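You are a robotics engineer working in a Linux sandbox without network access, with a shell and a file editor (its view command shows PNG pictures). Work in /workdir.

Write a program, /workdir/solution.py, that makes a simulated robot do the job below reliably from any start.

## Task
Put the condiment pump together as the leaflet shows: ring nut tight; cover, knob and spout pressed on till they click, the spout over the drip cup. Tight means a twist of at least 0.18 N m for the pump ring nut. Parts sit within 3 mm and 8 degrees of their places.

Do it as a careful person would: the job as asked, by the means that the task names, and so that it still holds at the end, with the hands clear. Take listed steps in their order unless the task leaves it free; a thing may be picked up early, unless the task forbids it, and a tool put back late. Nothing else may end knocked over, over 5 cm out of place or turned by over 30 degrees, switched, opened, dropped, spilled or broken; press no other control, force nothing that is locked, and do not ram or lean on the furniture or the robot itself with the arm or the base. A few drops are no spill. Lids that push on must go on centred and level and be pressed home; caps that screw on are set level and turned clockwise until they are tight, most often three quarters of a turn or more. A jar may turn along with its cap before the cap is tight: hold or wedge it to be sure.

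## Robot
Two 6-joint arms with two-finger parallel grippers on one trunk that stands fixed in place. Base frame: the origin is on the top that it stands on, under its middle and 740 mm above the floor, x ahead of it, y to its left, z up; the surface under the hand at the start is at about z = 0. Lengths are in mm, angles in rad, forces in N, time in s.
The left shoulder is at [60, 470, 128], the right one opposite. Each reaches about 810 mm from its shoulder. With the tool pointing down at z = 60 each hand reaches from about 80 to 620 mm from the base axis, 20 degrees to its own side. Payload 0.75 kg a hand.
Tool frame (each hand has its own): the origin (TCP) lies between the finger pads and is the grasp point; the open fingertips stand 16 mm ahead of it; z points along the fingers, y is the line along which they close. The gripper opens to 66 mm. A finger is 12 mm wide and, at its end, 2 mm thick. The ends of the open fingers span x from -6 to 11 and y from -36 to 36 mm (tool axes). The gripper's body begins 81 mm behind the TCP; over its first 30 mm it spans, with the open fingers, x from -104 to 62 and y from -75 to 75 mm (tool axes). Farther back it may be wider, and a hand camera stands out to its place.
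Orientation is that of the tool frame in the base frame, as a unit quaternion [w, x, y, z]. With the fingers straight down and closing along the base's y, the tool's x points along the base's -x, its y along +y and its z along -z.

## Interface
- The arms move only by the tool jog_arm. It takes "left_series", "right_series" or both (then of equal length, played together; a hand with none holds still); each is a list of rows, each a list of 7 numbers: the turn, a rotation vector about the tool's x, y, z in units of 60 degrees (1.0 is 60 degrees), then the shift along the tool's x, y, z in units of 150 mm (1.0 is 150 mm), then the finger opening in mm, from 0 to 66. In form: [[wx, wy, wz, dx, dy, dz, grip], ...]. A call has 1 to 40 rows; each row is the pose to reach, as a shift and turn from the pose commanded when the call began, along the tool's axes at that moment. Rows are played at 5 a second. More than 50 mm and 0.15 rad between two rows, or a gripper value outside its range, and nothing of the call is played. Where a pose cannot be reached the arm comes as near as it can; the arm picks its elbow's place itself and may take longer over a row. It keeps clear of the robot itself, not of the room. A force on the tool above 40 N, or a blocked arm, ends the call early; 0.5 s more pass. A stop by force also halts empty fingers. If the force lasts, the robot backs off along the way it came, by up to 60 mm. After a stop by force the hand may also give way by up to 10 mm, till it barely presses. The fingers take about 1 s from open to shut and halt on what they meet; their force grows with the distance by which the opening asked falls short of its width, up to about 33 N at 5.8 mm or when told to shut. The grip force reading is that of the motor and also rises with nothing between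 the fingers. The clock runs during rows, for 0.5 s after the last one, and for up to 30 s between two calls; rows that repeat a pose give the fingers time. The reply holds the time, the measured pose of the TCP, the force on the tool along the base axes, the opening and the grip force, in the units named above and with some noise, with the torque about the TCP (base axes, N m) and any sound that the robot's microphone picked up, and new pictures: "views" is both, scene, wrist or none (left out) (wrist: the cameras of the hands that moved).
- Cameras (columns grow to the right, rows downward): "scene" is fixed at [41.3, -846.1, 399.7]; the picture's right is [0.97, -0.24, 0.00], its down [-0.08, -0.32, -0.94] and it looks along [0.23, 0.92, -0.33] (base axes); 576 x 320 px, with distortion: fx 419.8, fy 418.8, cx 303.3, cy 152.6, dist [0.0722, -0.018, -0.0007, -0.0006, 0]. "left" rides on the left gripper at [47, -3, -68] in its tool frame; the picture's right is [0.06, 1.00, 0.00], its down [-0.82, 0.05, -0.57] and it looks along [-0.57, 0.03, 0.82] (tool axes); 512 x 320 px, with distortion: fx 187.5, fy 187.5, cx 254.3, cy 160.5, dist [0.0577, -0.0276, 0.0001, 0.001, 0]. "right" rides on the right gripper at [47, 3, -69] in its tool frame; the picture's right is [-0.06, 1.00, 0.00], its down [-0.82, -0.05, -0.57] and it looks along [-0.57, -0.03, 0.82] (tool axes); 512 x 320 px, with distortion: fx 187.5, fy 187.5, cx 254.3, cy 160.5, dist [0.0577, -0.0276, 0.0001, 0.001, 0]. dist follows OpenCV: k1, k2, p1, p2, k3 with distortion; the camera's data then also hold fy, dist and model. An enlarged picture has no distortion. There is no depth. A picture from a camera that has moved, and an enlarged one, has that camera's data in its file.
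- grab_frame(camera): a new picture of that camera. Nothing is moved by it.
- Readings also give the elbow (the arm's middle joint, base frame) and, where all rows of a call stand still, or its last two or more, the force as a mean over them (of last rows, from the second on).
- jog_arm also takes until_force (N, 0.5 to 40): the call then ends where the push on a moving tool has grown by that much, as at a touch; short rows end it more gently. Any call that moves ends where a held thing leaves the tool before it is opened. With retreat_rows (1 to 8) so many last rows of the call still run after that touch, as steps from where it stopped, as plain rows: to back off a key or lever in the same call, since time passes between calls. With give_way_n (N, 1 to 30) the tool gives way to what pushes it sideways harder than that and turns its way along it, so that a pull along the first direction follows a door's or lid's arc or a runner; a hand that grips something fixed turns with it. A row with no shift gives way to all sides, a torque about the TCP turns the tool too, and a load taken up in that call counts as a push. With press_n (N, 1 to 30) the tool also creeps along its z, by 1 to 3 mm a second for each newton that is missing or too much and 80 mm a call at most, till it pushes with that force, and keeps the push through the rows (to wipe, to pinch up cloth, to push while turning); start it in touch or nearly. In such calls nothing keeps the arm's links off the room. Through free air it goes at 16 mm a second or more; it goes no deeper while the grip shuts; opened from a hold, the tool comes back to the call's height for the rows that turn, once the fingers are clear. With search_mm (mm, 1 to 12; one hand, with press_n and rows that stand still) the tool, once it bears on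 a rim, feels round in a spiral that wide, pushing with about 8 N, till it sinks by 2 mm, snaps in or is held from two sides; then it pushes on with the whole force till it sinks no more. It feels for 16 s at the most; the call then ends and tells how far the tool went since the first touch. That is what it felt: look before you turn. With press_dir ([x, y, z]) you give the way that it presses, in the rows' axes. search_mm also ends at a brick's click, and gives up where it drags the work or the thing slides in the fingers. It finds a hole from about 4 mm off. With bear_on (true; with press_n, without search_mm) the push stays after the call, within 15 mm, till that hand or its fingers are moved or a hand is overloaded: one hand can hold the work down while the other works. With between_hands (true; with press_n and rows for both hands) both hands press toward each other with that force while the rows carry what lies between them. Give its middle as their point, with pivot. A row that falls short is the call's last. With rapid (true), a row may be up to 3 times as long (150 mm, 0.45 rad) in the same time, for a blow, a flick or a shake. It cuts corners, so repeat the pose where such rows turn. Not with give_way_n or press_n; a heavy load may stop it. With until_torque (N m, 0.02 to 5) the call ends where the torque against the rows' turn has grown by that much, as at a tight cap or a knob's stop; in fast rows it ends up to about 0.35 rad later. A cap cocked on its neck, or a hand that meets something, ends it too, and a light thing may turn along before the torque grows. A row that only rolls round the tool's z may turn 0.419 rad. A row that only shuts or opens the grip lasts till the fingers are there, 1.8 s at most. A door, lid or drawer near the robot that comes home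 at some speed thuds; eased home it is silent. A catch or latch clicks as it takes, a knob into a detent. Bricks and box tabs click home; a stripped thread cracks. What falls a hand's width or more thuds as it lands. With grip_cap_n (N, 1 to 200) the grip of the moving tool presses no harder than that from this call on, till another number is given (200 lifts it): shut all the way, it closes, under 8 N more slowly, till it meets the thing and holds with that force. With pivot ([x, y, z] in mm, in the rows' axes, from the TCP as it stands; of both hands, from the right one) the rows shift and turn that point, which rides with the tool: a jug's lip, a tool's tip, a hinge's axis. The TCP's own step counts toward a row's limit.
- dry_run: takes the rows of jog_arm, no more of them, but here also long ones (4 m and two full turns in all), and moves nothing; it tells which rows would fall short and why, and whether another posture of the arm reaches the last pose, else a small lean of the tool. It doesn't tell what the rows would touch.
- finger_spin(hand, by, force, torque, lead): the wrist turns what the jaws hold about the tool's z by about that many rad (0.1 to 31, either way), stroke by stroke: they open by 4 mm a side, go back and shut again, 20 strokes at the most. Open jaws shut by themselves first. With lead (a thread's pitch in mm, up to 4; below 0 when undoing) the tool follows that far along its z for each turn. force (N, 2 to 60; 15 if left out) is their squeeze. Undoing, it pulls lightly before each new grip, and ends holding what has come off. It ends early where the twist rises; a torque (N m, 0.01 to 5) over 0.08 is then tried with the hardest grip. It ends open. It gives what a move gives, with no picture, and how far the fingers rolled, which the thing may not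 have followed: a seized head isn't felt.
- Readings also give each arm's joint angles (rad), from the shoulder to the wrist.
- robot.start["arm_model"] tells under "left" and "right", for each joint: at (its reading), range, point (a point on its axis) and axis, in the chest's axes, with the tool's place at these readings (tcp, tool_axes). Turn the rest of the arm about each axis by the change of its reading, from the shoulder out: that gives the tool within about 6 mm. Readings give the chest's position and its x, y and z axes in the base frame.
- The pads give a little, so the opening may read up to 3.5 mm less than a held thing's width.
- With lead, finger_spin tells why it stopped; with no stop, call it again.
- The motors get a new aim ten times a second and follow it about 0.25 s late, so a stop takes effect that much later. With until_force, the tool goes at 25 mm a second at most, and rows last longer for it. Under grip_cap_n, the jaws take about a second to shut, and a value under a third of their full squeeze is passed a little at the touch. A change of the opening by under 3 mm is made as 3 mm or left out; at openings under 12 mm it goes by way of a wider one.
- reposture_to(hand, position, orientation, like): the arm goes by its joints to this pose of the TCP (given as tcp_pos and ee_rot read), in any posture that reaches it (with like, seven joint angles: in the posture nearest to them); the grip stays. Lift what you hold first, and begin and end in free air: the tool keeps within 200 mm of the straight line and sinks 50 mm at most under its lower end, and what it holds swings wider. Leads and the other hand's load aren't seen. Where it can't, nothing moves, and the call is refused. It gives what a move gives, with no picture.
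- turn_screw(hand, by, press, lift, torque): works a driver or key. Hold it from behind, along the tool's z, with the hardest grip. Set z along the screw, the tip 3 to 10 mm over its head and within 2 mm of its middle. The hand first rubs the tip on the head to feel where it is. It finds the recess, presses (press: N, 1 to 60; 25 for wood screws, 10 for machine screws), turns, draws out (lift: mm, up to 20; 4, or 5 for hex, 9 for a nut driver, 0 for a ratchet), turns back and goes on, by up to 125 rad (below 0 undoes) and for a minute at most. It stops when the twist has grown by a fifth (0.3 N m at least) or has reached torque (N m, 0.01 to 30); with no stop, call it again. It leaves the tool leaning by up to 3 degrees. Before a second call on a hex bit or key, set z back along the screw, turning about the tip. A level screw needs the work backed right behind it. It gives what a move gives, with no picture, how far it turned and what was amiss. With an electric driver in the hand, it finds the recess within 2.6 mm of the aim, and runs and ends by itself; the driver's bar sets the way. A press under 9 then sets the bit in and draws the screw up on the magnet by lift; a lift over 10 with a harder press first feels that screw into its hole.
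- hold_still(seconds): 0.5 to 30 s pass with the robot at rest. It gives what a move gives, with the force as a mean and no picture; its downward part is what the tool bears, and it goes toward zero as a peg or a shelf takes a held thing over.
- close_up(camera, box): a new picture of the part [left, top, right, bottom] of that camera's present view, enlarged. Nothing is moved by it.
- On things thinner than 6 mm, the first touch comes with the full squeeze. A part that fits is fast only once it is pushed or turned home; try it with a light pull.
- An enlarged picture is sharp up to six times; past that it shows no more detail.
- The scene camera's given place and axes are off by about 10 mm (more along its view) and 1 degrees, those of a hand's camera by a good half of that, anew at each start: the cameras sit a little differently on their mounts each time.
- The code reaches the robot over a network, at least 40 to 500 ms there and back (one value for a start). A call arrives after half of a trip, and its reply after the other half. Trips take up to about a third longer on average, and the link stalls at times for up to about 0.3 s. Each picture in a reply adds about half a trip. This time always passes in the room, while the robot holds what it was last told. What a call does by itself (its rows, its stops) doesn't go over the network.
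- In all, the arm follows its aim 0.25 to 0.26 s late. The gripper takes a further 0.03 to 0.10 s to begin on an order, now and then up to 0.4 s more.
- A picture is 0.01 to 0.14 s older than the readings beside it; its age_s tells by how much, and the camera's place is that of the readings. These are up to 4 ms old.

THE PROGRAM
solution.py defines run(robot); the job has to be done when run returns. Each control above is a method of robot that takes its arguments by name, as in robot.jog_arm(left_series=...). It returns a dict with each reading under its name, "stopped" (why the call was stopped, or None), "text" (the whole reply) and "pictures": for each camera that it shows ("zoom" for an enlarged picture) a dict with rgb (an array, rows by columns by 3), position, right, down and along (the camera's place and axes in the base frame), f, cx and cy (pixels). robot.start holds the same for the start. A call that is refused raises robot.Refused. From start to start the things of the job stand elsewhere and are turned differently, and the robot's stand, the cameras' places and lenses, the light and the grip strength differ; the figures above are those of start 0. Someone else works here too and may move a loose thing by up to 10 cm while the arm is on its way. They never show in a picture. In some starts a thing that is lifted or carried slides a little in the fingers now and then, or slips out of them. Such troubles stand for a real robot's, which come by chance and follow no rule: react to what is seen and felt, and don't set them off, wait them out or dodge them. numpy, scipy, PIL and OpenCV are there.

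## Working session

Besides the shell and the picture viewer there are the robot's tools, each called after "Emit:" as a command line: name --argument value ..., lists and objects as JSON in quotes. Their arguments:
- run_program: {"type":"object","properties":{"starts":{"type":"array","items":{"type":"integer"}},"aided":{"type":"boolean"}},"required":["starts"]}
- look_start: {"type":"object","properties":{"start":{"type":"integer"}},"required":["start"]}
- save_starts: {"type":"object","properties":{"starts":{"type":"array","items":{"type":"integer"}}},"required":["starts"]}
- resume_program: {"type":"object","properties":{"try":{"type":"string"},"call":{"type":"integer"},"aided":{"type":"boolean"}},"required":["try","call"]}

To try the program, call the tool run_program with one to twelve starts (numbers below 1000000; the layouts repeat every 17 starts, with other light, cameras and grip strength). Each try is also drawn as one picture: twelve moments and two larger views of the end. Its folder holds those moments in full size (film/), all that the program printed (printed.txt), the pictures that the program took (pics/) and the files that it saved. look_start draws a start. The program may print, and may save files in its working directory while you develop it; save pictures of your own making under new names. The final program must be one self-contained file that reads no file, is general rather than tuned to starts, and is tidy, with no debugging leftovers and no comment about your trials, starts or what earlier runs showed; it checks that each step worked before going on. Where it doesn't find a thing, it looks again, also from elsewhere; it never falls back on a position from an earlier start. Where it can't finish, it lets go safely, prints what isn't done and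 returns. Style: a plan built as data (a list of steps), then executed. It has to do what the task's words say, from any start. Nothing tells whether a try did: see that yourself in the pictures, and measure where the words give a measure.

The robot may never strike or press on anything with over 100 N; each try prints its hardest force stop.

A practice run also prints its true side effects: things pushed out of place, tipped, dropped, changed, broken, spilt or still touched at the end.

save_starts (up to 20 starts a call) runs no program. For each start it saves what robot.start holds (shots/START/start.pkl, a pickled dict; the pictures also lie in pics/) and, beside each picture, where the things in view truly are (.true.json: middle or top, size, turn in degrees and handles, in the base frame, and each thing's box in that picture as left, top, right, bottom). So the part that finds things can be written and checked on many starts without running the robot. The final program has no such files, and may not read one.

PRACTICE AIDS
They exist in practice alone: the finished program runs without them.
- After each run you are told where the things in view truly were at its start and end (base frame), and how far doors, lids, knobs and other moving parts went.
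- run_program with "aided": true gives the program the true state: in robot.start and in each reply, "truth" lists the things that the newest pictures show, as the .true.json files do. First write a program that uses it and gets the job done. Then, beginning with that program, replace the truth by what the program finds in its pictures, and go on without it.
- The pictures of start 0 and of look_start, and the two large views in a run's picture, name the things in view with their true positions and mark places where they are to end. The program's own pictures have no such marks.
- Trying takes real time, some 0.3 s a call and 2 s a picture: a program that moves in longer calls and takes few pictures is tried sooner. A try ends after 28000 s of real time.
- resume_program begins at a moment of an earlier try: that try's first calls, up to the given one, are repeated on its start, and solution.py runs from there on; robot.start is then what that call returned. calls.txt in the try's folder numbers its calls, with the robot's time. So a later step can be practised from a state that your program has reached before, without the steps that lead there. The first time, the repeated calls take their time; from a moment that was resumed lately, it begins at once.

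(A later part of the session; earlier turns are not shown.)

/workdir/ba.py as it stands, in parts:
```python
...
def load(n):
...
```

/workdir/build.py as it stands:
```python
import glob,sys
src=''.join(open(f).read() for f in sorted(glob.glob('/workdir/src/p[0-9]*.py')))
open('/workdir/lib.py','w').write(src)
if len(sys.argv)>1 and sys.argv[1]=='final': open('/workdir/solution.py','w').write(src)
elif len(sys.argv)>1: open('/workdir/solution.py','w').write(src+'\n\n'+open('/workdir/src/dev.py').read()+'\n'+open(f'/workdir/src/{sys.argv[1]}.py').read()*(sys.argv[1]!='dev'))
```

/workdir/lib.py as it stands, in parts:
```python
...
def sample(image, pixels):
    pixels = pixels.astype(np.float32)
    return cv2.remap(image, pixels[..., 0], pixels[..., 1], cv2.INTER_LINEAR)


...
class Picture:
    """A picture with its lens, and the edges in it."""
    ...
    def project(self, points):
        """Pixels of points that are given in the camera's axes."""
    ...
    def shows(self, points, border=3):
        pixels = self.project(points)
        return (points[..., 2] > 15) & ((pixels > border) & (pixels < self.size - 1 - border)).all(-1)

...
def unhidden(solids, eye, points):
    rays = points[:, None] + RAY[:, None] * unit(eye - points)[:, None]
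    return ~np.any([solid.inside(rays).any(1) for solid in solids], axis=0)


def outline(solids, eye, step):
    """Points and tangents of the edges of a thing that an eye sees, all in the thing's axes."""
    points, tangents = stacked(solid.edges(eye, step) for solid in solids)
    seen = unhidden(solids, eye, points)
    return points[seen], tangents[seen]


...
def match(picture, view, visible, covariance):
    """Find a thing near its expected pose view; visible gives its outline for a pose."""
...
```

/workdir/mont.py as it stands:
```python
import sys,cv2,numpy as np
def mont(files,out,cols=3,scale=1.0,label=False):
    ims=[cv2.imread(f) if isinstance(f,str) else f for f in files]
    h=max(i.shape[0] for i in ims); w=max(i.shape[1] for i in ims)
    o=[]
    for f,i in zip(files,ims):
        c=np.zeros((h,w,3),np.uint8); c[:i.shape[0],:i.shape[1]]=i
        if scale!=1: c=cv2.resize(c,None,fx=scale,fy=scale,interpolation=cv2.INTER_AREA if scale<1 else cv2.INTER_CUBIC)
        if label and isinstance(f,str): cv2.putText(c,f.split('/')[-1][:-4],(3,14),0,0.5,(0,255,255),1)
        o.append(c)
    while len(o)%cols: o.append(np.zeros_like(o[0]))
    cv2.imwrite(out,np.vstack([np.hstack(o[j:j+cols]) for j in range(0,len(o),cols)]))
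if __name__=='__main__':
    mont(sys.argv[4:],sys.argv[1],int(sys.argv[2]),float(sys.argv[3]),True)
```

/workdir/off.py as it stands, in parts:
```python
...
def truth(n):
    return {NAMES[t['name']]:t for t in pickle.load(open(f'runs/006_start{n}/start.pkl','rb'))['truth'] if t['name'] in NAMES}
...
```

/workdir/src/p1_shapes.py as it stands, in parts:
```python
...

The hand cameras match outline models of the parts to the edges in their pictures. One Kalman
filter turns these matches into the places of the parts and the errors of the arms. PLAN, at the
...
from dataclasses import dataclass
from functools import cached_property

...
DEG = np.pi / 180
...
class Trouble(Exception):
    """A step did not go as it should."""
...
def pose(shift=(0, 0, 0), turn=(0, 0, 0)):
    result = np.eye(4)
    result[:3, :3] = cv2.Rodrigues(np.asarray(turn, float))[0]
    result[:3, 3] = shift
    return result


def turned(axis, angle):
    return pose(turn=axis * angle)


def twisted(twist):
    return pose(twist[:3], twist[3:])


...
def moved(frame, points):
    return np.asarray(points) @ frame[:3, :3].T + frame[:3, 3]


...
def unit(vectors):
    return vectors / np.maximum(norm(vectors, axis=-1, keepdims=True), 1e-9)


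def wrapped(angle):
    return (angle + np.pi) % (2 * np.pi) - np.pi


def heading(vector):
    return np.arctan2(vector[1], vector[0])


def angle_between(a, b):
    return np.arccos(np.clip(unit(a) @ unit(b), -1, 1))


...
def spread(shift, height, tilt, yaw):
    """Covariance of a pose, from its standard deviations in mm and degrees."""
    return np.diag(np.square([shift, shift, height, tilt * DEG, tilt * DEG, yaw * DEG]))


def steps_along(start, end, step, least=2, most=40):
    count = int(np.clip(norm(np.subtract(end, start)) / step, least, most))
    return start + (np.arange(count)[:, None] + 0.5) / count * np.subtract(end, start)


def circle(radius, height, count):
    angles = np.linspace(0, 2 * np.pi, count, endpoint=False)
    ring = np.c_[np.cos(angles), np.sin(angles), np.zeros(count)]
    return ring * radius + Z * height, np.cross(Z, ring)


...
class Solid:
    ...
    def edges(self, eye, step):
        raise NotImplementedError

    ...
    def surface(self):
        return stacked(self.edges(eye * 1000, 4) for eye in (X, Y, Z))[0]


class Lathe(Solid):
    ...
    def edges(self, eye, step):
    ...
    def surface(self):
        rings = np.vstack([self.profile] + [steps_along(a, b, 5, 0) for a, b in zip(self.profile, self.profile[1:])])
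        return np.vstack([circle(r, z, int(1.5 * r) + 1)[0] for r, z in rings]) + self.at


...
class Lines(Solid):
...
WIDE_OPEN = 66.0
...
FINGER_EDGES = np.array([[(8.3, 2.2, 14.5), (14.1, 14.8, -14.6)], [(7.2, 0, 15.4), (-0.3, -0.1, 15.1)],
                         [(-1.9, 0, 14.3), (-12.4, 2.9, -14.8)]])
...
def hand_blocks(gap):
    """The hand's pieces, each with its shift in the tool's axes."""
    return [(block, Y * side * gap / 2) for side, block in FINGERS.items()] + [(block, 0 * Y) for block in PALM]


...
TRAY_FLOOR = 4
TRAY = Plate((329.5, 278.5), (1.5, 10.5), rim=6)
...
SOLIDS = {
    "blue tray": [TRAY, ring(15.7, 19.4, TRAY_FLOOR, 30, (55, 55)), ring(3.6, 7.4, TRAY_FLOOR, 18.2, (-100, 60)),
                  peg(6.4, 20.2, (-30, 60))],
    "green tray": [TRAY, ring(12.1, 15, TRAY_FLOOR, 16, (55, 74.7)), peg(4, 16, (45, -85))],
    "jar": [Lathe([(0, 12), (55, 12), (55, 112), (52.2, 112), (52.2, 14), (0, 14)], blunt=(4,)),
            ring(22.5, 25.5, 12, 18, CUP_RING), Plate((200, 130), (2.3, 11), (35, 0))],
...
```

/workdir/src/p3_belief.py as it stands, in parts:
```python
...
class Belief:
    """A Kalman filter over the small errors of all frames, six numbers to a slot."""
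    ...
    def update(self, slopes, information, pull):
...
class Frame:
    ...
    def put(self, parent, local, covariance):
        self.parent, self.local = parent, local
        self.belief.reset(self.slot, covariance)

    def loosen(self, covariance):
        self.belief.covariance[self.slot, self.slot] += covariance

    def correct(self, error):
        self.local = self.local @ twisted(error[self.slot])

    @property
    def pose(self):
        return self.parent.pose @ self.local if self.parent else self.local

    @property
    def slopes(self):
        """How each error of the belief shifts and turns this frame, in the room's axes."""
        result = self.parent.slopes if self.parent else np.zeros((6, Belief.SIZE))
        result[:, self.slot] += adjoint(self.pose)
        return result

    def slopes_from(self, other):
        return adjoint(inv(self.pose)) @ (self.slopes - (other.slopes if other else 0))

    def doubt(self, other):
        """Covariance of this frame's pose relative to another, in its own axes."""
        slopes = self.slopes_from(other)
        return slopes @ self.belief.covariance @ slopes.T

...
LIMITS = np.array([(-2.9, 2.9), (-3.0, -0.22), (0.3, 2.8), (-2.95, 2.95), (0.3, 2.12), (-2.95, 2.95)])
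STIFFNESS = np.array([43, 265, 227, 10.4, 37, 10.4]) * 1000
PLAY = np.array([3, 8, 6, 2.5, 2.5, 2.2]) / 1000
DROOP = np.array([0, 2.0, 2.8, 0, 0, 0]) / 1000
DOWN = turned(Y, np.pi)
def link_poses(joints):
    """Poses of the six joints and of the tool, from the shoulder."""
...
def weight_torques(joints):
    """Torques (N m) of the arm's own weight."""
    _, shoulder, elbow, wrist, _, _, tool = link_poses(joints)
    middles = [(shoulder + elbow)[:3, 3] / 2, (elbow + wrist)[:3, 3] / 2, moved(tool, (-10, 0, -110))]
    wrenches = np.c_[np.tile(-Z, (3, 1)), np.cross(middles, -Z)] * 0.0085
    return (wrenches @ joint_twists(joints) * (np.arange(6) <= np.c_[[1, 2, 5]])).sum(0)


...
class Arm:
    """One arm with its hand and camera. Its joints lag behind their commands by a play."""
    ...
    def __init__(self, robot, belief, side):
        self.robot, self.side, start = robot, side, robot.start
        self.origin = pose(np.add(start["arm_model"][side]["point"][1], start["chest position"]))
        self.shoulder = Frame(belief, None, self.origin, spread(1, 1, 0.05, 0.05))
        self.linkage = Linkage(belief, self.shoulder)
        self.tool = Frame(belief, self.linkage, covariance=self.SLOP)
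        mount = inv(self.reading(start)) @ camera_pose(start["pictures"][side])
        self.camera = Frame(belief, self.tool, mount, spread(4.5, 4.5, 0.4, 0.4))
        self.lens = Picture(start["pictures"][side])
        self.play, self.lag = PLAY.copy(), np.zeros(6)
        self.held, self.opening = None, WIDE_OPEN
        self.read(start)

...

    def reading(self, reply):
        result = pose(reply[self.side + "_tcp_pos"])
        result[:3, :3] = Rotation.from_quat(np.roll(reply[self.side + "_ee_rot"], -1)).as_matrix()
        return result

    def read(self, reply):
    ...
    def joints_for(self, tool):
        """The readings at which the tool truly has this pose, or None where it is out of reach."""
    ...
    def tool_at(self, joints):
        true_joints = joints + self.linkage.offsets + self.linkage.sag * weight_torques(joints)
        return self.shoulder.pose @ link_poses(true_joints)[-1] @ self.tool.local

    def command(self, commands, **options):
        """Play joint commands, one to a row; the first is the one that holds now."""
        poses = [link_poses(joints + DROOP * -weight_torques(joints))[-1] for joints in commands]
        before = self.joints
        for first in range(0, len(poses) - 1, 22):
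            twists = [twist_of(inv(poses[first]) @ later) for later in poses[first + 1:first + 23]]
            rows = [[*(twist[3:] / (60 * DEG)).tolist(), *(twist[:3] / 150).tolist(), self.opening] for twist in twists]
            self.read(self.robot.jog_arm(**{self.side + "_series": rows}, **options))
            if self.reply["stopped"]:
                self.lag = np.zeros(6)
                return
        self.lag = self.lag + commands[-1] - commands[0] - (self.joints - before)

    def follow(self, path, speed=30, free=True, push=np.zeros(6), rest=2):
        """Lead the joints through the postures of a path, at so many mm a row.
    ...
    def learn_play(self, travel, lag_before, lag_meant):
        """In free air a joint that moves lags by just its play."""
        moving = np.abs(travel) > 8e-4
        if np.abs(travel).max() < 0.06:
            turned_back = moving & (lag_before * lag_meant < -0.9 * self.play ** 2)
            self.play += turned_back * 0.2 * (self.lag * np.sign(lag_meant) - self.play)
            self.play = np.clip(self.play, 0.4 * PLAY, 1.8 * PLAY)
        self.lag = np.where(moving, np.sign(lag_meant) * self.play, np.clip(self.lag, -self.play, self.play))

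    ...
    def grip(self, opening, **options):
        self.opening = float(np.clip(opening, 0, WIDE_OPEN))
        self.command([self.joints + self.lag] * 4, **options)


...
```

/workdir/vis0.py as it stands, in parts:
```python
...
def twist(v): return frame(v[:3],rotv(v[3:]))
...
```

```bash
cd /workdir; python3 - <<'EOF'
s=open('/workdir/src/p3_belief.py').read()
s=s.replace("PLAY = np.array([3, 8, 6, 2.5, 2.5, 2.2]) / 1000\nDROOP = np.array([0, 2.0, 2.8, 0, 0, 0]) / 1000","PLAY = np.array([3, 3, 6, 2.5, 2.5, 2.2]) / 1000\nPLAY_BY_LOAD = np.array([0, 1, 0, 0, 0, 0]) / 1000\nDROOP = np.array([0, 1.9, 2.4, 0, 0, 0]) / 1000")
s=s.replace("self.play, self.lag = PLAY.copy(), np.zeros(6)","self.play_scale, self.lag = np.ones(6), np.zeros(6)")
s=s.replace('''    def reading(self, reply):''','''    @property
    def play(self):
        return self.play_scale * (PLAY + PLAY_BY_LOAD * self.linkage.load)

    def reading(self, reply):''')
s=s.replace('''            self.play += turned_back * 0.2 * (self.lag * np.sign(lag_meant) - self.play)
            self.play = np.clip(self.play, 0.4 * PLAY, 1.8 * PLAY)
''','''            excess = turned_back * (self.lag * np.sign(lag_meant) / self.play - 1)
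            self.play_scale = np.clip(self.play_scale * (1 + 0.2 * excess), 0.4, 1.8)
''').replace("joints + DROOP * -weight_torques(joints)","joints - DROOP * weight_torques(joints)")
open('/workdir/src/p3_belief.py','w').write(s)
EOF
cat > src/p4_bench.py <<'EOF'


# ---------------------------------------------------------------- the bench: things, room to move, looking

class Thing(Frame):
    def __init__(self, belief, name, solids):
        super().__init__(belief)
        self.name, self.solids, self.found = name, solids, False
        self.surface = np.vstack([solid.surface() for solid in solids])
        self.middle = (self.surface.max(0) + self.surface.min(0)) / 2
        self.radius = norm(self.surface - self.middle, axis=1).max()

    @property
    def cloud(self):
        return moved(self.pose, self.surface)

    @property
    def centre(self):
        return moved(self.pose, self.middle)

    def hides(self, eye, points):
        """Which of the points this thing hides from an eye, all in the room's axes."""
        sight, offset = unit(eye - points), self.centre - points
        depth = (sight * offset).sum(1)
        near = (norm(offset, axis=1) ** 2 - depth ** 2 < self.radius ** 2) & (depth > -self.radius)
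        hidden = np.zeros(len(points), bool)
        if near.any():
            hidden[near] = ~unhidden(self.solids, *(moved(inv(self.pose), part) for part in (eye, points[near])))
        return hidden


HAND_SURFACE = np.vstack([steps_along(a, b, 25, 1) + shift for block, shift in hand_blocks(WIDE_OPEN)
                          for i, a in enumerate(block.corners[-8:]) for b in block.corners[:i + 1]])
POLE = np.vstack([circle(radius, height, 24)[0] for height in range(0, 700, 15)
                  for radius in [85 if height < 110 else 55]])
LEAFLET = np.array([(168 + 0.33 * z, y, z) for y in range(-220, 221, 10) for z in range(0, 281, 10)])
UNKNOWN_HEIGHT = 130


class Bench:
    """The arms and the things, with the room that they leave."""

    def __init__(self, robot):
        self.robot, self.belief = robot, Belief()
        self.arms = [Arm(robot, self.belief, side) for side in ("left", "right")]
        self.things = {name: Thing(self.belief, name, solids) for name, solids in SOLIDS.items()}
        self.trays = [self.things["blue tray"], self.things["green tray"]]
        self.surveyed = False

    def other(self, arm):
        return self.arms[arm is self.arms[0]]

    @property
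    def known(self):
        return [thing for thing in self.things.values() if thing.found]

    def floor(self, points):
        """Height of the table or the tray under each point."""
        height = np.zeros(len(points))
        for tray in self.trays:
            if tray.found:
                height[(np.abs(moved(inv(tray.pose), points)[:, :2]) < TRAY.half).all(1)] = TRAY_FLOOR
        return height

    def fixtures(self):
        """Points on the camera pole and on the leaflet, which stands behind the trays."""
        if not all(tray.found for tray in self.trays):
            return POLE
        return np.vstack([POLE, LEAFLET + np.mean([tray.pose[:3, 3] for tray in self.trays], axis=0)])

    def obstacles(self, *leaving_out):
        return np.vstack([self.fixtures()] + [thing.cloud for thing in self.known if thing not in leaving_out])

    @staticmethod
    def arm_cloud(arm, joints):
        elbow, wrist = (moved(arm.shoulder.pose, link[:3, 3]) for link in link_poses(joints)[2:4])
        forearm = steps_along(elbow, wrist, 25)[:, None] + 35 * np.vstack([np.eye(3), -np.eye(3)])
        return np.vstack([moved(arm.tool_at(joints), HAND_SURFACE), forearm.reshape(-1, 3)])

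    def hand_room(self, tool, gap, obstacles):
        """Distance from the hand at this pose to the nearest obstacle or the floor."""
        blocks = hand_blocks(gap)
        corners = moved(tool, np.vstack([block.corners + shift for block, shift in blocks]))
        room = (corners[:, 2] - (self.floor(corners) if self.surveyed else UNKNOWN_HEIGHT)).min()
        near = obstacles[((obstacles > corners.min(0) - 40) & (obstacles < corners.max(0) + 40)).all(1)]
        local = moved(inv(tool), near)
        return min(room, 40, *(block.distance(local - shift).min(initial=40) for block, shift in blocks))

    def route(self, arm, goal):
        """Postures that lead an arm, and what it holds, to a goal with room to spare."""
        other = self.other(arm)
        obstacles = np.vstack([self.obstacles(arm.held), self.arm_cloud(other, other.joints)])
        tree = cKDTree(obstacles)

        def room(joints):
            tool = arm.tool_at(joints)
            result = self.hand_room(tool, arm.gap, obstacles)
            if arm.held:
                cloud = moved(tool @ arm.held.local, arm.held.surface[::3])
                result = min(result, cloud[:, 2].min() - TRAY_FLOOR, tree.query(cloud, distance_upper_bound=40)[0].min())
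            return result

        def clear(path):
            postures = np.vstack([steps_along(a, b, 0.04, 1, 200) for a, b in zip(path, path[1:])])
            from_ends = [norm(postures - end, axis=1) for end in (path[0], path[-1])]
            needed = np.minimum(np.minimum(*[spare - 3 + 60 * away for spare, away in zip(at_ends, from_ends)]), 25)
            return all(room(postures[i]) > needed[i] for i in random.permutation(len(postures)))

        random = np.random.default_rng(0)
        at_ends = room(arm.joints), room(goal)
        for attempt in range(300):
            boldness = min(attempt / 30, 1.5)
            vias = [end + boldness * random.normal((0, -0.3, 0.15, 0, 0.1, 0), (0.15, 0.15, 0.2, 0.1, 0.2, 0.1))
                    for end in (arm.joints, goal)[:2 * (attempt > 0)]]
            path = [arm.joints, *np.clip(np.reshape(vias, (-1, 6)), *LIMITS.T), goal]
            if clear(path):
                return path[1:]
        raise Trouble(f"no free way for the {arm.side} arm")

    def travel(self, arm, goal):
        arm.follow(self.route(arm, goal))
        if arm.reply["stopped"]:
            raise Trouble(f"the {arm.side} arm was stopped: {arm.reply['stopped']}")

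    def vantage(self, arm, target, azimuth, elevation, distance, obstacles=None, room=30):
        """A posture from which the camera sees a point, as nearly as may be in the given way."""
        other = self.other(arm)
        obstacles = np.vstack([self.obstacles(arm.held), self.arm_cloud(other, other.joints) if obstacles is None
                               else obstacles])
        changes = product(range(-12, 13), range(-2, 5), range(-1, 5))
        for turn, rise, back in sorted(changes, key=lambda change: norm(np.multiply(change, (0.7, 1, 1)))):
            sight = pose(target, Z * (azimuth + turn * 15 * DEG)) @ DOWN @ turned(Y, elevation + (rise * 8 - 90) * DEG)
            tool = sight @ pose(-Z * distance * 1.15 ** back, Y * 20 * DEG) @ pose(-arm.camera.local[:3, 3])
            joints = arm.joints_for(tool)
            if joints is not None and self.hand_room(tool, WIDE_OPEN, obstacles) > room:
                return joints
        raise Trouble(f"no place for the {arm.side} camera")

    def photograph(self, arm, points=None, margin=12):
        """A picture from a hand's camera, enlarged round the points if some are given."""
        if points is None:
            return Picture(self.robot.grab_frame(camera=arm.side)["pictures"][arm.side])
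        lens, seen = arm.lens, moved(inv(arm.camera.pose), points)
        seen = seen[lens.shows(seen, 0)]
        if not len(seen):
            return self.photograph(arm)
        pixels, scale = lens.project(seen), lens.focal[0] / np.median(seen[:, 2])
        share = ((np.ptp(pixels, axis=0) + 2 * margin * scale) / lens.size).max()
        half = lens.size / 2 * np.clip(max(share, 0.17 * scale), 1 / 6, 0.99)
        middle = np.clip((pixels.max(0) + pixels.min(0)) / 2, half, lens.size - half)
        frame = np.round(np.r_[middle - half, middle + half]).astype(int).tolist()
        return Picture(self.robot.close_up(camera=arm.side, box=frame)["pictures"]["zoom"])

    def in_sight(self, arm, points, leaving_out=None):
        """Which points neither a hand nor a known thing hides from an arm's camera."""
        eye = arm.camera.pose[:3, 3]
        hidden = [thing.hides(eye, points) for thing in self.known if thing is not leaving_out]
        for hand in self.arms:
            local_eye, local = (moved(inv(hand.tool.pose), part) for part in (eye, points))
            blocks = hand_blocks(hand.gap)[:2 if hand is arm else None]
            hidden += [block.hides(local_eye - shift, local - shift, 1.0) for block, shift in blocks]
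        return ~np.any(hidden, axis=0)

    def visible_outline(self, arm, picture, thing, view):
        step = 5 * norm(moved(view, thing.middle)) / picture.focal[0]
        points, tangents = outline(thing.solids, inv(view)[:3, 3], step)
        shown = picture.shows(moved(view, points))
        shown[shown] = self.in_sight(arm, moved(arm.camera.pose @ view, points[shown]), thing)
        return points[shown], tangents[shown]

    def compare(self, arm, picture, thing, outline_of=None):
        """Match a thing in a picture near where it is believed to be."""
        return match(picture, inv(arm.camera.pose) @ thing.pose,
                     outline_of or partial(self.visible_outline, arm, picture, thing),
                     thing.doubt(arm.camera) + spread(0.2, 0.2, 0.1, 0.1))

    def accept(self, arm, thing, found, coarseness=1):
        """Let a match move the belief; no picture counts as finer than a floor."""
        damping = inv(np.eye(6) + found.information @ spread(0.1, 0.1, 0.12, 0.15) * coarseness ** 2)
        self.belief.update(thing.slopes_from(arm.camera), damping @ found.information, damping @ found.pull)

    def register(self, arm, picture, thing, coarseness=1):
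        """Whether a picture shows a thing about where it is believed to be; None if it is hidden."""
        found = self.compare(arm, picture, thing)
        if found is None:
            return None
        if found.quality > GOOD_MATCH:
            self.accept(arm, thing, found, coarseness)
        return found.quality > GOOD_MATCH

    def calibrate_fingers(self, arm):
        """Find the camera's place on its hand from the edges of the fingers."""
        lines = Lines([edge * (1, side, 1) + Y * side * arm.gap / 2 for edge in FINGER_EDGES for side in (1, -1)])
        points, tangents = lines.edges(None, 1)
        picture = self.photograph(arm, moved(arm.tool.pose, points), 8)
        found = self.compare(arm, picture, arm.tool, lambda view: (points, tangents))
        if found.quality > 0.6:
            self.accept(arm, arm.tool, found, 3)


GOOD_MATCH = 0.4
EOF
cat > src/p5_search.py <<'EOF'


# ---------------------------------------------------------------- finding the things

def tray_mask(picture, tray):
    red, green, blue = cv2.GaussianBlur(picture.rgb, (0, 0), 1).astype(float).transpose(2, 0, 1)
    excess = blue - np.maximum(red, 0.8 * green) if tray.name == "blue tray" else green - np.maximum(red, blue)
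    return np.clip(excess / (red + green + blue + 30) * 20 - 0.3, 0, 1)


def ground_grid(middle, reach, step):
    x, y = np.meshgrid(*[np.arange(at - reach, at + reach + 0.1, step) for at in middle[:2]])
    return np.c_[x.ravel(), y.ravel(), np.zeros(x.size)]


def outward(arm, point):
    return heading(point[:2] - arm.origin[:2, 3])


def find_tray(bench, arm, tray):
    """Find a tray by its colour, in front of an arm, and align the arm's camera with it."""
    aim = np.array([320, 0.65 * arm.origin[1, 3], 0])
    for attempt in range(5):
        bench.travel(arm, bench.vantage(arm, aim, attempt * 0.3, 70 * DEG, 380))
        picture = bench.photograph(arm)
        mask, ground = tray_mask(picture, tray), ground_grid(aim, 350, 4)
        seen = moved(inv(arm.camera.pose), ground)
        values = sample(mask, picture.project(seen)[None])[0] * picture.shows(seen)
        cells = (values > 0.5).reshape(2 * [int(len(ground) ** 0.5)]).astype(np.uint8)
        count, labels, stats, _ = cv2.connectedComponentsWithStats(cv2.morphologyEx(cells, cv2.MORPH_OPEN, np.ones((3, 3))))
        if count < 2:
            continue
        patch = ground[labels.ravel() == 1 + stats[1:, cv2.CC_STAT_AREA].argmax(), :2]
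        middle, _, angle = cv2.minAreaRect(patch.astype(np.float32))
        aim = np.r_[middle, 0]
        tray.put(None, pose(aim, Z * wrapped(4 * angle * DEG) / 4), spread(20, 0.1, 0.02, 4))
        picture.rgb = np.dstack([100 * mask] * 3)
        found = bench.compare(arm, picture, tray, lambda view: outline([TRAY], inv(view)[:3, 3], 6))
        if found and found.quality > 0.5:
            bench.accept(arm, tray, found, 12)
            tray.found = True
            return
    raise Trouble(f"the {tray.name} is not to be seen")


def calibrate(bench, arm, tray):
    """Learn an arm's errors by looking at its tray from several sides."""
    views = [((0, 0), 30, 65, 320), ((0, 0), -60, 60, 300), ((-60, 0), 80, 65, 280), ((40, 0), 0, 40, 280),
             ((0, 0), -110, 70, 300)]
    sign = np.sign(arm.origin[1, 3])
    for (x, y), azimuth, elevation, distance in views:
        aim = moved(tray.pose, (x, y, 0))
        bench.travel(arm, bench.vantage(arm, aim, sign * azimuth * DEG, elevation * DEG, distance))
        bench.register(arm, bench.photograph(arm), tray, 5)
        bench.register(arm, bench.photograph(arm, aim[None], 110), tray, 5)
        bench.calibrate_fingers(arm)
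        arm.grip(arm.opening - 12)
    arm.grip(WIDE_OPEN)
EOF
cat > src/dev.py <<'EOF'
# ---- development harness
import pickle, time, os, builtins
np.set_printoptions(suppress=True, precision=2, linewidth=170)
NAMES={'pump jar':'jar','pump barrel':'barrel','valve ball':'ball','pump spring':'spring','pump plunger':'plunger','portion collar':'collar','drip cup':'cup','pump cover':'cover','pump ring nut':'nut','pump knob':'knob','pump spout':'spout','green drying tray':'green tray','blue drying tray':'blue tray'}
class Dev:
    calls=0; truth={}; log=None; n=0; shots=[]; t0=time.time(); bench=None; tag=''
def note(*a):
    if Dev.log is None: Dev.log=open('log.txt','w')
    print(f'[{Dev.calls}]',*[f'{x:.2f}' if isinstance(x,float) else x for x in a],file=Dev.log,flush=True)
class Spy:
    def __init__(s,robot): s._r=robot; s.start=robot.start; s.Refused=robot.Refused; s._t(robot.start)
    def _t(s,r):
        for t in r.get('truth') or []:
            if t['name'] in NAMES: Dev.truth[NAMES[t['name']]]=dict(t,call=Dev.calls)
    def __getattr__(s,k):
        if k.startswith('_'): raise AttributeError(k)
        def f(**a):
            r=getattr(s._r,k)(**a); Dev.calls+=1; s._t(r)
            if r.get('stopped'): note('STOPPED',k,r['stopped'])
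            snd=[l for l in r['text'].split('\n') if 'sound' in l.lower() or 'hear' in l.lower()]
            if snd: note('SOUND',snd)
            return r
        return f
def overlay(picture,sets,name,text=''):
    im=np.ascontiguousarray(np.clip(picture.rgb,0,255).astype(np.uint8)[...,::-1])
    for P,col in sets:
        for u in picture.project(P): cv2.circle(im,(int(u[0]*8),int(u[1]*8)),5,col,-1,cv2.LINE_AA,3)
    cv2.putText(im,text,(3,13),0,.45,(0,255,255),1)
    os.makedirs('ov',exist_ok=True); cv2.imwrite(f'ov/{name}.jpg',im,[1,88])
_compare=Bench.compare
def compare(self,arm,picture,thing,outline_of=None):
    t=time.time(); found=_compare(self,arm,picture,thing,outline_of); name=getattr(thing,'name','fingers')
    view=inv(arm.camera.pose)@thing.pose; vis=outline_of or partial(self.visible_outline,arm,picture,thing)
    if found is None: note('  match',arm.side[0],name,'hidden'); return None
    v2=view@twisted(found.twist); P=vis(v2)[0]; S=thing.doubt(arm.camera)+spread(.2,.2,.1,.1); Dev.n+=1
    note('  match',Dev.n,arm.side[0],name,'q',float(found.quality),'n',len(P),'tw',found.twist*[1,1,1,57.3,57.3,57.3],'chi',float(np.sqrt(found.twist@inv(S)@found.twist)),'t',time.time()-t)
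    overlay(picture,[(moved(view,P[::3]),(0,255,255)),(moved(v2,P),(0,0,255))],f'{Dev.n:04d}_{arm.side[0]}_{name.replace(" ","")}',f'{Dev.n} c{Dev.calls} {arm.side[0]} {name} q{found.quality:.2f}')
    return found
Bench.compare=compare
def off_truth(thing):
    t=Dev.truth.get(thing.name)
    if not t: return 'no truth'
    mid=thing.middle if thing.name not in('cover',) else thing.middle*(0,0,1)
    return f"est-truth {moved(thing.pose,mid)-t['centre']} truth {t['centre']} tilt {t['tilt']} yaw {t['yaw']} est tilt {angle_between(thing.pose[:3,2],Z)/DEG:.1f} yaw {heading(thing.pose[:3,0])/DEG+90:.1f} age {Dev.calls-t['call']}"
def show_arm(a):
    sd=np.sqrt(np.diag(a.tool.doubt(None)))
    note('arm',a.side,'off',a.linkage.offsets/DEG,'sag',a.linkage.sag/DEG,'mount',a.camera.local[:3,3],'sd',sd[:3],sd[3:]/DEG,'play',a.play_scale)
EOF
cat > src/x1.py <<'EOF'
def run(robot):
    robot=Spy(robot); b=Bench(robot)
    for arm,tray in zip(b.arms,b.trays):
        find_tray(b,arm,tray); note(off_truth(tray))
    for arm,tray in zip(b.arms,b.trays):
        calibrate(b,arm,tray); note(off_truth(tray)); show_arm(arm)
    print('done',Dev.calls,time.time()-Dev.t0)
EOF
sed -i 's/^from functools import cached_property/from functools import cached_property, partial\nfrom itertools import product/' src/p1_shapes.py
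cat > fake.py <<'EOF'
"""dry check with a crude fake robot (no pictures that mean anything)"""
import pickle,sys,numpy as np,os
os.environ['OMP_NUM_THREADS']='1'
os.makedirs('/tmp/fk',exist_ok=True); os.chdir('/tmp/fk'); sys.path.insert(0,'/workdir')
import solution as S
class R:
    class Refused(Exception): pass
    def __init__(s): s.start=pickle.load(open('/workdir/shots/0/start.pkl','rb')); s.r=dict(s.start)
    def jog_arm(s,**k):
        for h in('left','right'):
            if h+'_series' in k:
                row=np.array(k[h+'_series'][-1]); T=S.pose(s.r[h+'_tcp_pos']); T[:3,:3]=S.Rotation.from_quat(np.roll(s.r[h+'_ee_rot'],-1)).as_matrix()
                T=T@S.pose(row[3:6]*150,row[:3]*np.pi/3); s.r=dict(s.r); s.r[h+'_tcp_pos']=T[:3,3]; s.r[h+'_ee_rot']=np.roll(S.Rotation.from_matrix(T[:3,:3]).as_quat(),1); s.r[h+'_finger_gap']=row[6]
        return s.r
    def grab_frame(s,camera): return s.start
    def close_up(s,camera,box): return dict(text='',pictures={'zoom':s.start['pictures'][camera]})
S.run(R())
EOF
python3 build.py x1; python3 fake.py 2>&1 | tail -8; cat /tmp/fk/log.txt | head
```

```text
    S.run(R())
    ~~~~~^^^^^
  File "/workdir/solution.py", line 1067, in run
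    find_tray(b,arm,tray); note(off_truth(tray))
    ~~~~~~~~~^^^^^^^^^^^^
  File "/workdir/solution.py", line 998, in find_tray
    raise Trouble(f"the {tray.name} is not to be seen")
solution.Trouble: the blue tray is not to be seen
[3]   match 1 l blue tray q 0.41 n 200 tw [-62.83  29.27  13.89   5.35   0.69  -1.03] chi 3.63 t 0.13
[5]   match 2 l blue tray q 0.40 n 200 tw [-33.41  14.66  22.87   4.13   0.06  15.5 ] chi 3.79 t 0.11
[8]   match 3 l blue tray q 0.25 n 200 tw [-16.78  40.96  28.21   3.58   0.78   2.7 ] chi 1.79 t 0.10
[11]   match 4 l blue tray q 0.24 n 200 tw [-48.55  -5.7  -13.53  -1.55   0.12  18.66] chi 4.19 t 0.10
[13]   match 5 l blue tray q 0.30 n 240 tw [-72.14 -57.29 -36.81  -4.44   1.1   15.03] chi 4.31 t 0.14
```

Emit:
run_program --starts '[0,1,7]' --aided true

```text
start 0: the program ran to its end; ended at 113 s after 65 calls; force stops 0; side effects: none; picture: runs/011_start0/film.png
truly, at the start (base frame, mm): pump jar middle [285.0, 31.0, 56.0], turned -115.0 degrees; pump barrel middle [390.0, 241.0, 62.0], turned -124.0 degrees; pump spring middle [372.0, 428.0, 32.0], turned 150.0 degrees; pump plunger middle [382.0, -220.0, 49.0], turned 90.0 degrees; portion collar middle [315.0, -286.0, 12.0], turned 153.0 degrees; drip cup middle [414.0, -305.0, 19.0], turned 70.0 degrees; pump cover middle [249.0, 284.0, 20.0], turned -107.0 degrees; pump ring nut middle [204.0, -225.0, 17.0], turned 57.0 degrees; pump knob middle [237.0, -356.0, 18.0], turned -2.0 degrees; pump spout middle [344.0, -369.0, 30.0], turned -110.0 degrees; condiment pump leaflet middle [597.0, 10.0, 133.0], turned -90.0 degrees; green drying tray middle [327.0, -295.0, 8.0], turned -90.0 degrees; blue drying tray middle [327.0, 315.0, 15.0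], turned -90.0 degrees
truly, at the end (base frame, mm): pump jar middle [285.0, 31.0, 56.0], turned -115.0 degrees; pump barrel middle [390.0, 241.0, 62.0], turned -124.0 degrees; valve ball middle [146.0, 372.0, 7.0], turned 72.0 degrees; pump spring middle [372.0, 428.0, 32.0], turned 150.0 degrees; pump plunger middle [382.0, -220.0, 49.0], turned 90.0 degrees; portion collar middle [315.0, -286.0, 12.0], turned 153.0 degrees; drip cup middle [414.0, -305.0, 19.0], turned 70.0 degrees; pump cover middle [249.0, 284.0, 20.0], turned -107.0 degrees; pump ring nut middle [204.0, -225.0, 17.0], turned 57.0 degrees; pump knob middle [237.0, -356.0, 18.0], turned -2.0 degrees; pump spout middle [344.0, -369.0, 30.0], turned -110.0 degrees; blue drying tray middle [327.0, 315.0, 15.0], turned -90.0 degrees; green drying tray middle [327.0, -295.0, 8.0], turned -90.0 degrees
done 65 43.131306171417236

start 1: the program ran to its end; ended at 97 s after 64 calls; force stops 0; side effects: none; picture: runs/011_start1/film.png
truly, at the start (base frame, mm): pump jar middle [339.0, -60.0, 56.0], turned -120.0 degrees; pump barrel middle [330.0, 333.0, 62.0], turned -90.0 degrees; valve ball middle [137.0, 137.0, 7.0], turned -12.0 degrees; pump spring middle [408.0, 247.0, 32.0], turned 83.0 degrees; pump plunger middle [382.0, -270.0, 49.0], turned 90.0 degrees; portion collar middle [279.0, -418.0, 12.0], turned -29.0 degrees; drip cup middle [429.0, -393.0, 19.0], turned 11.0 degrees; pump cover middle [221.0, 206.0, 20.0], turned -1.0 degrees; pump ring nut middle [274.0, -275.0, 17.0], turned 120.0 degrees; pump knob middle [184.0, -341.0, 18.0], turned 35.0 degrees; pump spout middle [399.0, -490.0, 15.0], turned -99.0 degrees; green drying tray middle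 [327.0, -345.0, 8.0], turned -90.0 degrees; blue drying tray middle [327.0, 265.0, 15.0], turned -90.0 degrees
truly, at the end (base frame, mm): pump jar middle [339.0, -60.0, 56.0], turned -120.0 degrees; pump barrel middle [330.0, 333.0, 62.0], turned -90.0 degrees; valve ball middle [137.0, 137.0, 7.0], turned -12.0 degrees; pump spring middle [408.0, 247.0, 32.0], turned 83.0 degrees; pump plunger middle [382.0, -270.0, 49.0], turned 90.0 degrees; portion collar middle [279.0, -418.0, 12.0], turned -29.0 degrees; drip cup middle [429.0, -393.0, 19.0], turned 11.0 degrees; pump cover middle [221.0, 206.0, 20.0], turned -1.0 degrees; pump ring nut middle [274.0, -275.0, 17.0], turned 120.0 degrees; pump knob middle [184.0, -341.0, 18.0], turned 35.0 degrees; pump spout middle [399.0, -490.0, 15.0], turned -99.0 degrees; blue drying tray middle [327.0, 265.0, 15.0], turned -90.0 degrees; green drying tray middle [327.0, -345.0, 8.0], turned -90.0 degrees; condiment pump leaflet middle [597.0, -40.0, 133.0], turned -90.0 degrees
done 64 39.17596960067749

start 7: the program ran to its end; ended at 102 s after 63 calls; force stops 0; side effects: none; picture: runs/011_start7/film.png
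truly, at the start (base frame, mm): pump jar middle [288.0, 84.0, 56.0], turned -72.0 degrees; pump barrel middle [456.0, 284.0, 62.0], turned -141.0 degrees; valve ball middle [229.0, 471.0, 11.0], turned 104.0 degrees; pump spring middle [452.0, 410.0, 32.0], turned 173.0 degrees; pump plunger middle [353.0, -170.0, 49.0], turned 84.0 degrees; portion collar middle [377.0, -307.0, 12.0], turned 130.0 degrees; drip cup middle [309.0, -222.0, 19.0], turned -22.0 degrees; pump cover middle [272.0, 315.0, 20.0], turned -55.0 degrees; pump ring nut middle [209.0, -156.0, 17.0], turned -96.0 degrees; pump knob middle [192.0, -274.0, 18.0], turned 16.0 degrees; pump spout middle [303.0, -388.0, 14.0], turned -120.0 degrees; green drying tray middle [291.0, -239.0, 8.0], turned -96.0 degrees; condiment pump leaflet middle [597.0, 60.0, 133.0], turned -90.0 degrees; blue drying tray middle [327.0, 365.0, 15.0], turned -90.0 degrees
truly, at the end (base frame, mm): pump jar middle [288.0, 84.0, 56.0], turned -72.0 degrees; pump barrel middle [456.0, 284.0, 62.0], turned -141.0 degrees; valve ball middle [229.0, 471.0, 11.0], turned 104.0 degrees; pump spring middle [452.0, 410.0, 32.0], turned 173.0 degrees; pump plunger middle [353.0, -170.0, 49.0], turned 84.0 degrees; portion collar middle [377.0, -307.0, 12.0], turned 130.0 degrees; drip cup middle [309.0, -222.0, 19.0], turned -22.0 degrees; pump cover middle [272.0, 315.0, 20.0], turned -55.0 degrees; pump ring nut middle [209.0, -156.0, 17.0], turned -96.0 degrees; pump knob middle [192.0, -274.0, 18.0], turned 16.0 degrees; pump spout middle [303.0, -388.0, 14.0], turned -120.0 degrees; green drying tray middle [291.0, -239.0, 8.0], turned -96.0 degrees; blue drying tray middle [327.0, 365.0, 15.0], turned -90.0 degrees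; condiment pump leaflet middle [597.0, 60.0, 133.0], turned -90.0 degrees
done 63 41.48028874397278
```

```bash
cd /workdir; cat runs/011_start0/log.txt; grep -v match runs/011_start{1,7}/log.txt -h; rm -f v/a.png; python3 mont.py v/a.png 4 0.66 $(ls runs/011_start7/ov/*.jpg | head -20)
```

```text
[3]   match 1 l blue tray q 0.75 n 160 tw [-6.92  2.54  2.84 -2.66 -0.12 -1.85] chi 1.78 t 0.12
[3] est-truth [  3.86 -20.97   2.  ] truth [327.0, 315.0, 15.0] tilt 0 yaw -90.0 est tilt 0.0 yaw 88.6 age 0
[5]   match 2 r green tray q 0.72 n 160 tw [-6.82  1.82 -3.71 -2.74  1.44 -0.32] chi 1.83 t 0.12
[5] est-truth [ -2.37 -21.53   2.  ] truth [327.0, -295.0, 8.0] tilt 0 yaw -90.0 est tilt 0.0 yaw 87.0 age 0
[7]   match 3 l blue tray q 0.79 n 180 tw [ 3.62  4.57 -4.69 -1.94 -0.49 -0.49] chi 3.01 t 0.06
[8]   match 4 l blue tray q 0.86 n 201 tw [-0.07  0.49  0.86  0.01 -0.46 -0.09] chi 1.69 t 0.02
[9]   match 5 l fingers q 0.97 n 140 tw [-3.12 -2.21  0.71  0.06 -0.03 -0.06] chi 1.29 t 0.06
[13]   match 6 l blue tray q 0.83 n 184 tw [-4.46  4.81 -2.46  0.76 -0.5   0.26] chi 2.04 t 0.07
[14]   match 7 l blue tray q 0.81 n 163 tw [-0.13  0.35  0.34  0.11 -0.12 -0.26] chi 1.15 t 0.02
[15]   match 8 l fingers q 0.98 n 140 tw [-0.09  0.08  0.12  0.08 -0.15  0.04] chi 0.90 t 0.01
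[19]   match 9 l blue tray q 0.76 n 100 tw [-0.45 -0.57 -0.7  -0.25  0.14  0.03] chi 1.17 t 0.02
[20]   match 10 l blue tray q 0.89 n 78 tw [-0.85  0.31  0.05 -0.07  0.11 -0.01] chi 1.66 t 0.02
[21]   match 11 l fingers q 0.98 n 140 tw [-0.02 -0.01  0.03  0.04 -0.16 -0.  ] chi 0.92 t 0.01
[25]   match 12 l blue tray q 0.85 n 141 tw [ 0.74 -0.23 -0.17  0.06 -0.15 -0.16] chi 1.08 t 0.02
[26]   match 13 l blue tray q 0.86 n 142 tw [-0.28  0.19  1.36  0.2  -0.08  0.01] chi 2.51 t 0.02
[27]   match 14 l fingers q 0.96 n 140 tw [-0.05 -0.01  0.02  0.06 -0.13  0.07] chi 0.94 t 0.01
[31]   match 15 l blue tray q 0.82 n 168 tw [-0.85 -0.48 -0.65 -0.07  0.19 -0.11] chi 1.43 t 0.02
[32]   match 16 l blue tray q 0.81 n 189 tw [ 0.25 -0.6   0.11 -0.03  0.1   0.03] chi 1.32 t 0.02
[33]   match 17 l fingers q 0.97 n 140 tw [ 0.1  -0.04 -0.2   0.04 -0.13  0.07] chi 1.23 t 0.01
[35] est-truth [-10.79  -0.18   2.  ] truth [327.0, 315.0, 15.0] tilt 0 yaw -90.0 est tilt 0.0 yaw 89.6 age 0
[35] arm left off [-0.52 -0.21  0.5   1.25  2.12 -1.63] sag [ 0.   -0.02  0.04 -0.09 -0.16  0.  ] mount [ 49.95   2.77 -73.24] sd [5.25 1.7  0.48] [0.21 0.16 1.06] play [1. 1. 1. 1. 1. 1.]
[37]   match 18 r green tray q 0.73 n 139 tw [-0.07 10.25  0.54 -0.51 -0.91 -0.17] chi 2.76 t 0.06
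[38]   match 19 r green tray q 0.60 n 92 tw [-0.38 -0.29  0.17 -0.22 -0.33 -0.84] chi 1.61 t 0.02
[39]   match 20 r fingers q 0.99 n 140 tw [-0.26 -1.08 -0.91  0.3   0.13 -0.62] chi 1.89 t 0.06
[43]   match 21 r green tray q 0.77 n 158 tw [8.   6.95 2.3  0.89 0.28 0.61] chi 3.08 t 0.07
[44]   match 22 r green tray q 0.49 n 126 tw [ 0.6  -0.68  0.53  0.33  0.97  0.57] chi 2.87 t 0.02
[45]   match 23 r fingers q 0.98 n 140 tw [ 0.   -0.01 -0.07  0.09  0.14 -0.48] chi 1.73 t 0.01
[49]   match 24 r green tray q 0.69 n 91 tw [ 2.04  0.2   0.28  0.1  -0.24  0.18] chi 1.79 t 0.01
[50]   match 25 r green tray q 0.67 n 109 tw [-0.36 -0.09  0.12  0.3   0.15 -0.29] chi 1.52 t 0.02
[51]   match 26 r fingers q 0.98 n 140 tw [-0.06  0.05  0.03  0.1   0.03 -0.32] chi 1.36 t 0.01
[55]   match 27 r green tray q 0.92 n 63 tw [ 1.41 -0.43  0.06 -0.27 -0.45 -0.31] chi 2.39 t 0.02
[56]   match 28 r green tray q 0.85 n 53 tw [ 2.08  1.36  0.19  0.08 -0.52  0.16] chi 3.58 t 0.02
[57]   match 29 r fingers q 0.98 n 140 tw [-0.08  0.01 -0.01  0.03  0.01 -0.29] chi 1.24 t 0.01
[61]   match 30 r green tray q 0.91 n 80 tw [-0.2   0.43  1.02  0.08 -0.12  0.33] chi 1.65 t 0.02
[62]   match r green tray hidden
[63]   match 31 r fingers q 0.98 n 140 tw [ 0.05  0.03 -0.21  0.04  0.02 -0.25] chi 1.41 t 0.01
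[65] est-truth [ 6.38 -6.1   2.  ] truth [327.0, -295.0, 8.0] tilt 0 yaw -90.0 est tilt 0.0 yaw 89.9 age 0
[65] arm right off [-0.77  0.   -0.66  1.39 -1.2  -4.07] sag [0.   0.01 0.03 0.35 0.19 0.  ] mount [ 41.34   4.87 -67.99] sd [6.07 1.75 0.6 ] [0.23 0.17 1.18] play [1. 1. 1. 1. 1. 1.]
[2] est-truth [11.15  8.03  2.  ] truth [327.0, 265.0, 15.0] tilt 0 yaw -90.0 est tilt 0.0 yaw 90.3 age 0
[4] est-truth [ 7.01 -9.43  2.  ] truth [327.0, -345.0, 8.0] tilt 0 yaw -90.0 est tilt 0.0 yaw 90.0 age 0
[34] est-truth [ 1.15 -3.03  2.  ] truth [327.0, 265.0, 15.0] tilt 0 yaw -90.0 est tilt 0.0 yaw 89.6 age 0
[34] arm left off [ 0.56 -0.32  0.45 -2.89 -1.29  0.78] sag [ 0.   -0.02  0.02 -0.21 -0.21  0.  ] mount [ 48.95  -1.04 -72.91] sd [7.19 2.08 0.5 ] [0.21 0.16 1.3 ] play [1. 1. 1. 1. 1. 1.]
[64] est-truth [2.23 4.79 2.  ] truth [327.0, -345.0, 8.0] tilt 0 yaw -90.0 est tilt 0.0 yaw 90.5 age 0
[64] arm right off [ 0.42 -0.36  0.12  1.87 -0.99  0.41] sag [ 0.    0.   -0.01 -0.06  0.04  0.  ] mount [ 43.88   6.73 -65.37] sd [6.76 1.82 0.6 ] [0.23 0.16 1.26] play [1. 1. 1. 1. 1. 1.]
[2] est-truth [12.17 12.14  2.  ] truth [327.0, 365.0, 15.0] tilt 0 yaw -90.0 est tilt 0.0 yaw 95.5 age 0
[4] est-truth [ 5.26 -9.34  2.  ] truth [291.0, -239.0, 8.0] tilt 0 yaw -96.0 est tilt 0.0 yaw 86.6 age 0
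[33] est-truth [1.8  6.33 2.  ] truth [327.0, 365.0, 15.0] tilt 0 yaw -90.0 est tilt 0.0 yaw 92.1 age 0
[33] arm left off [ 2.27 -0.39  0.17 -2.64  0.22  4.36] sag [ 0.   -0.    0.02 -0.15 -0.08  0.  ] mount [ 49.75  -3.74 -70.34] sd [6.18 1.92 0.52] [0.21 0.16 1.21] play [1. 1. 1. 1. 1. 1.]
[63] est-truth [ 3.71 11.59  2.  ] truth [291.0, -239.0, 8.0] tilt 0 yaw -96.0 est tilt 0.0 yaw 85.8 age 0
[63] arm right off [ 0.23  0.12 -0.14  1.6  -1.18  0.75] sag [ 0.    0.08 -0.28 -0.13 -0.45 -0.  ] mount [ 45.19   4.73 -71.37] sd [5.99 2.48 0.57] [0.23 0.18 1.15] play [1. 1. 1. 1. 1. 1.]
```

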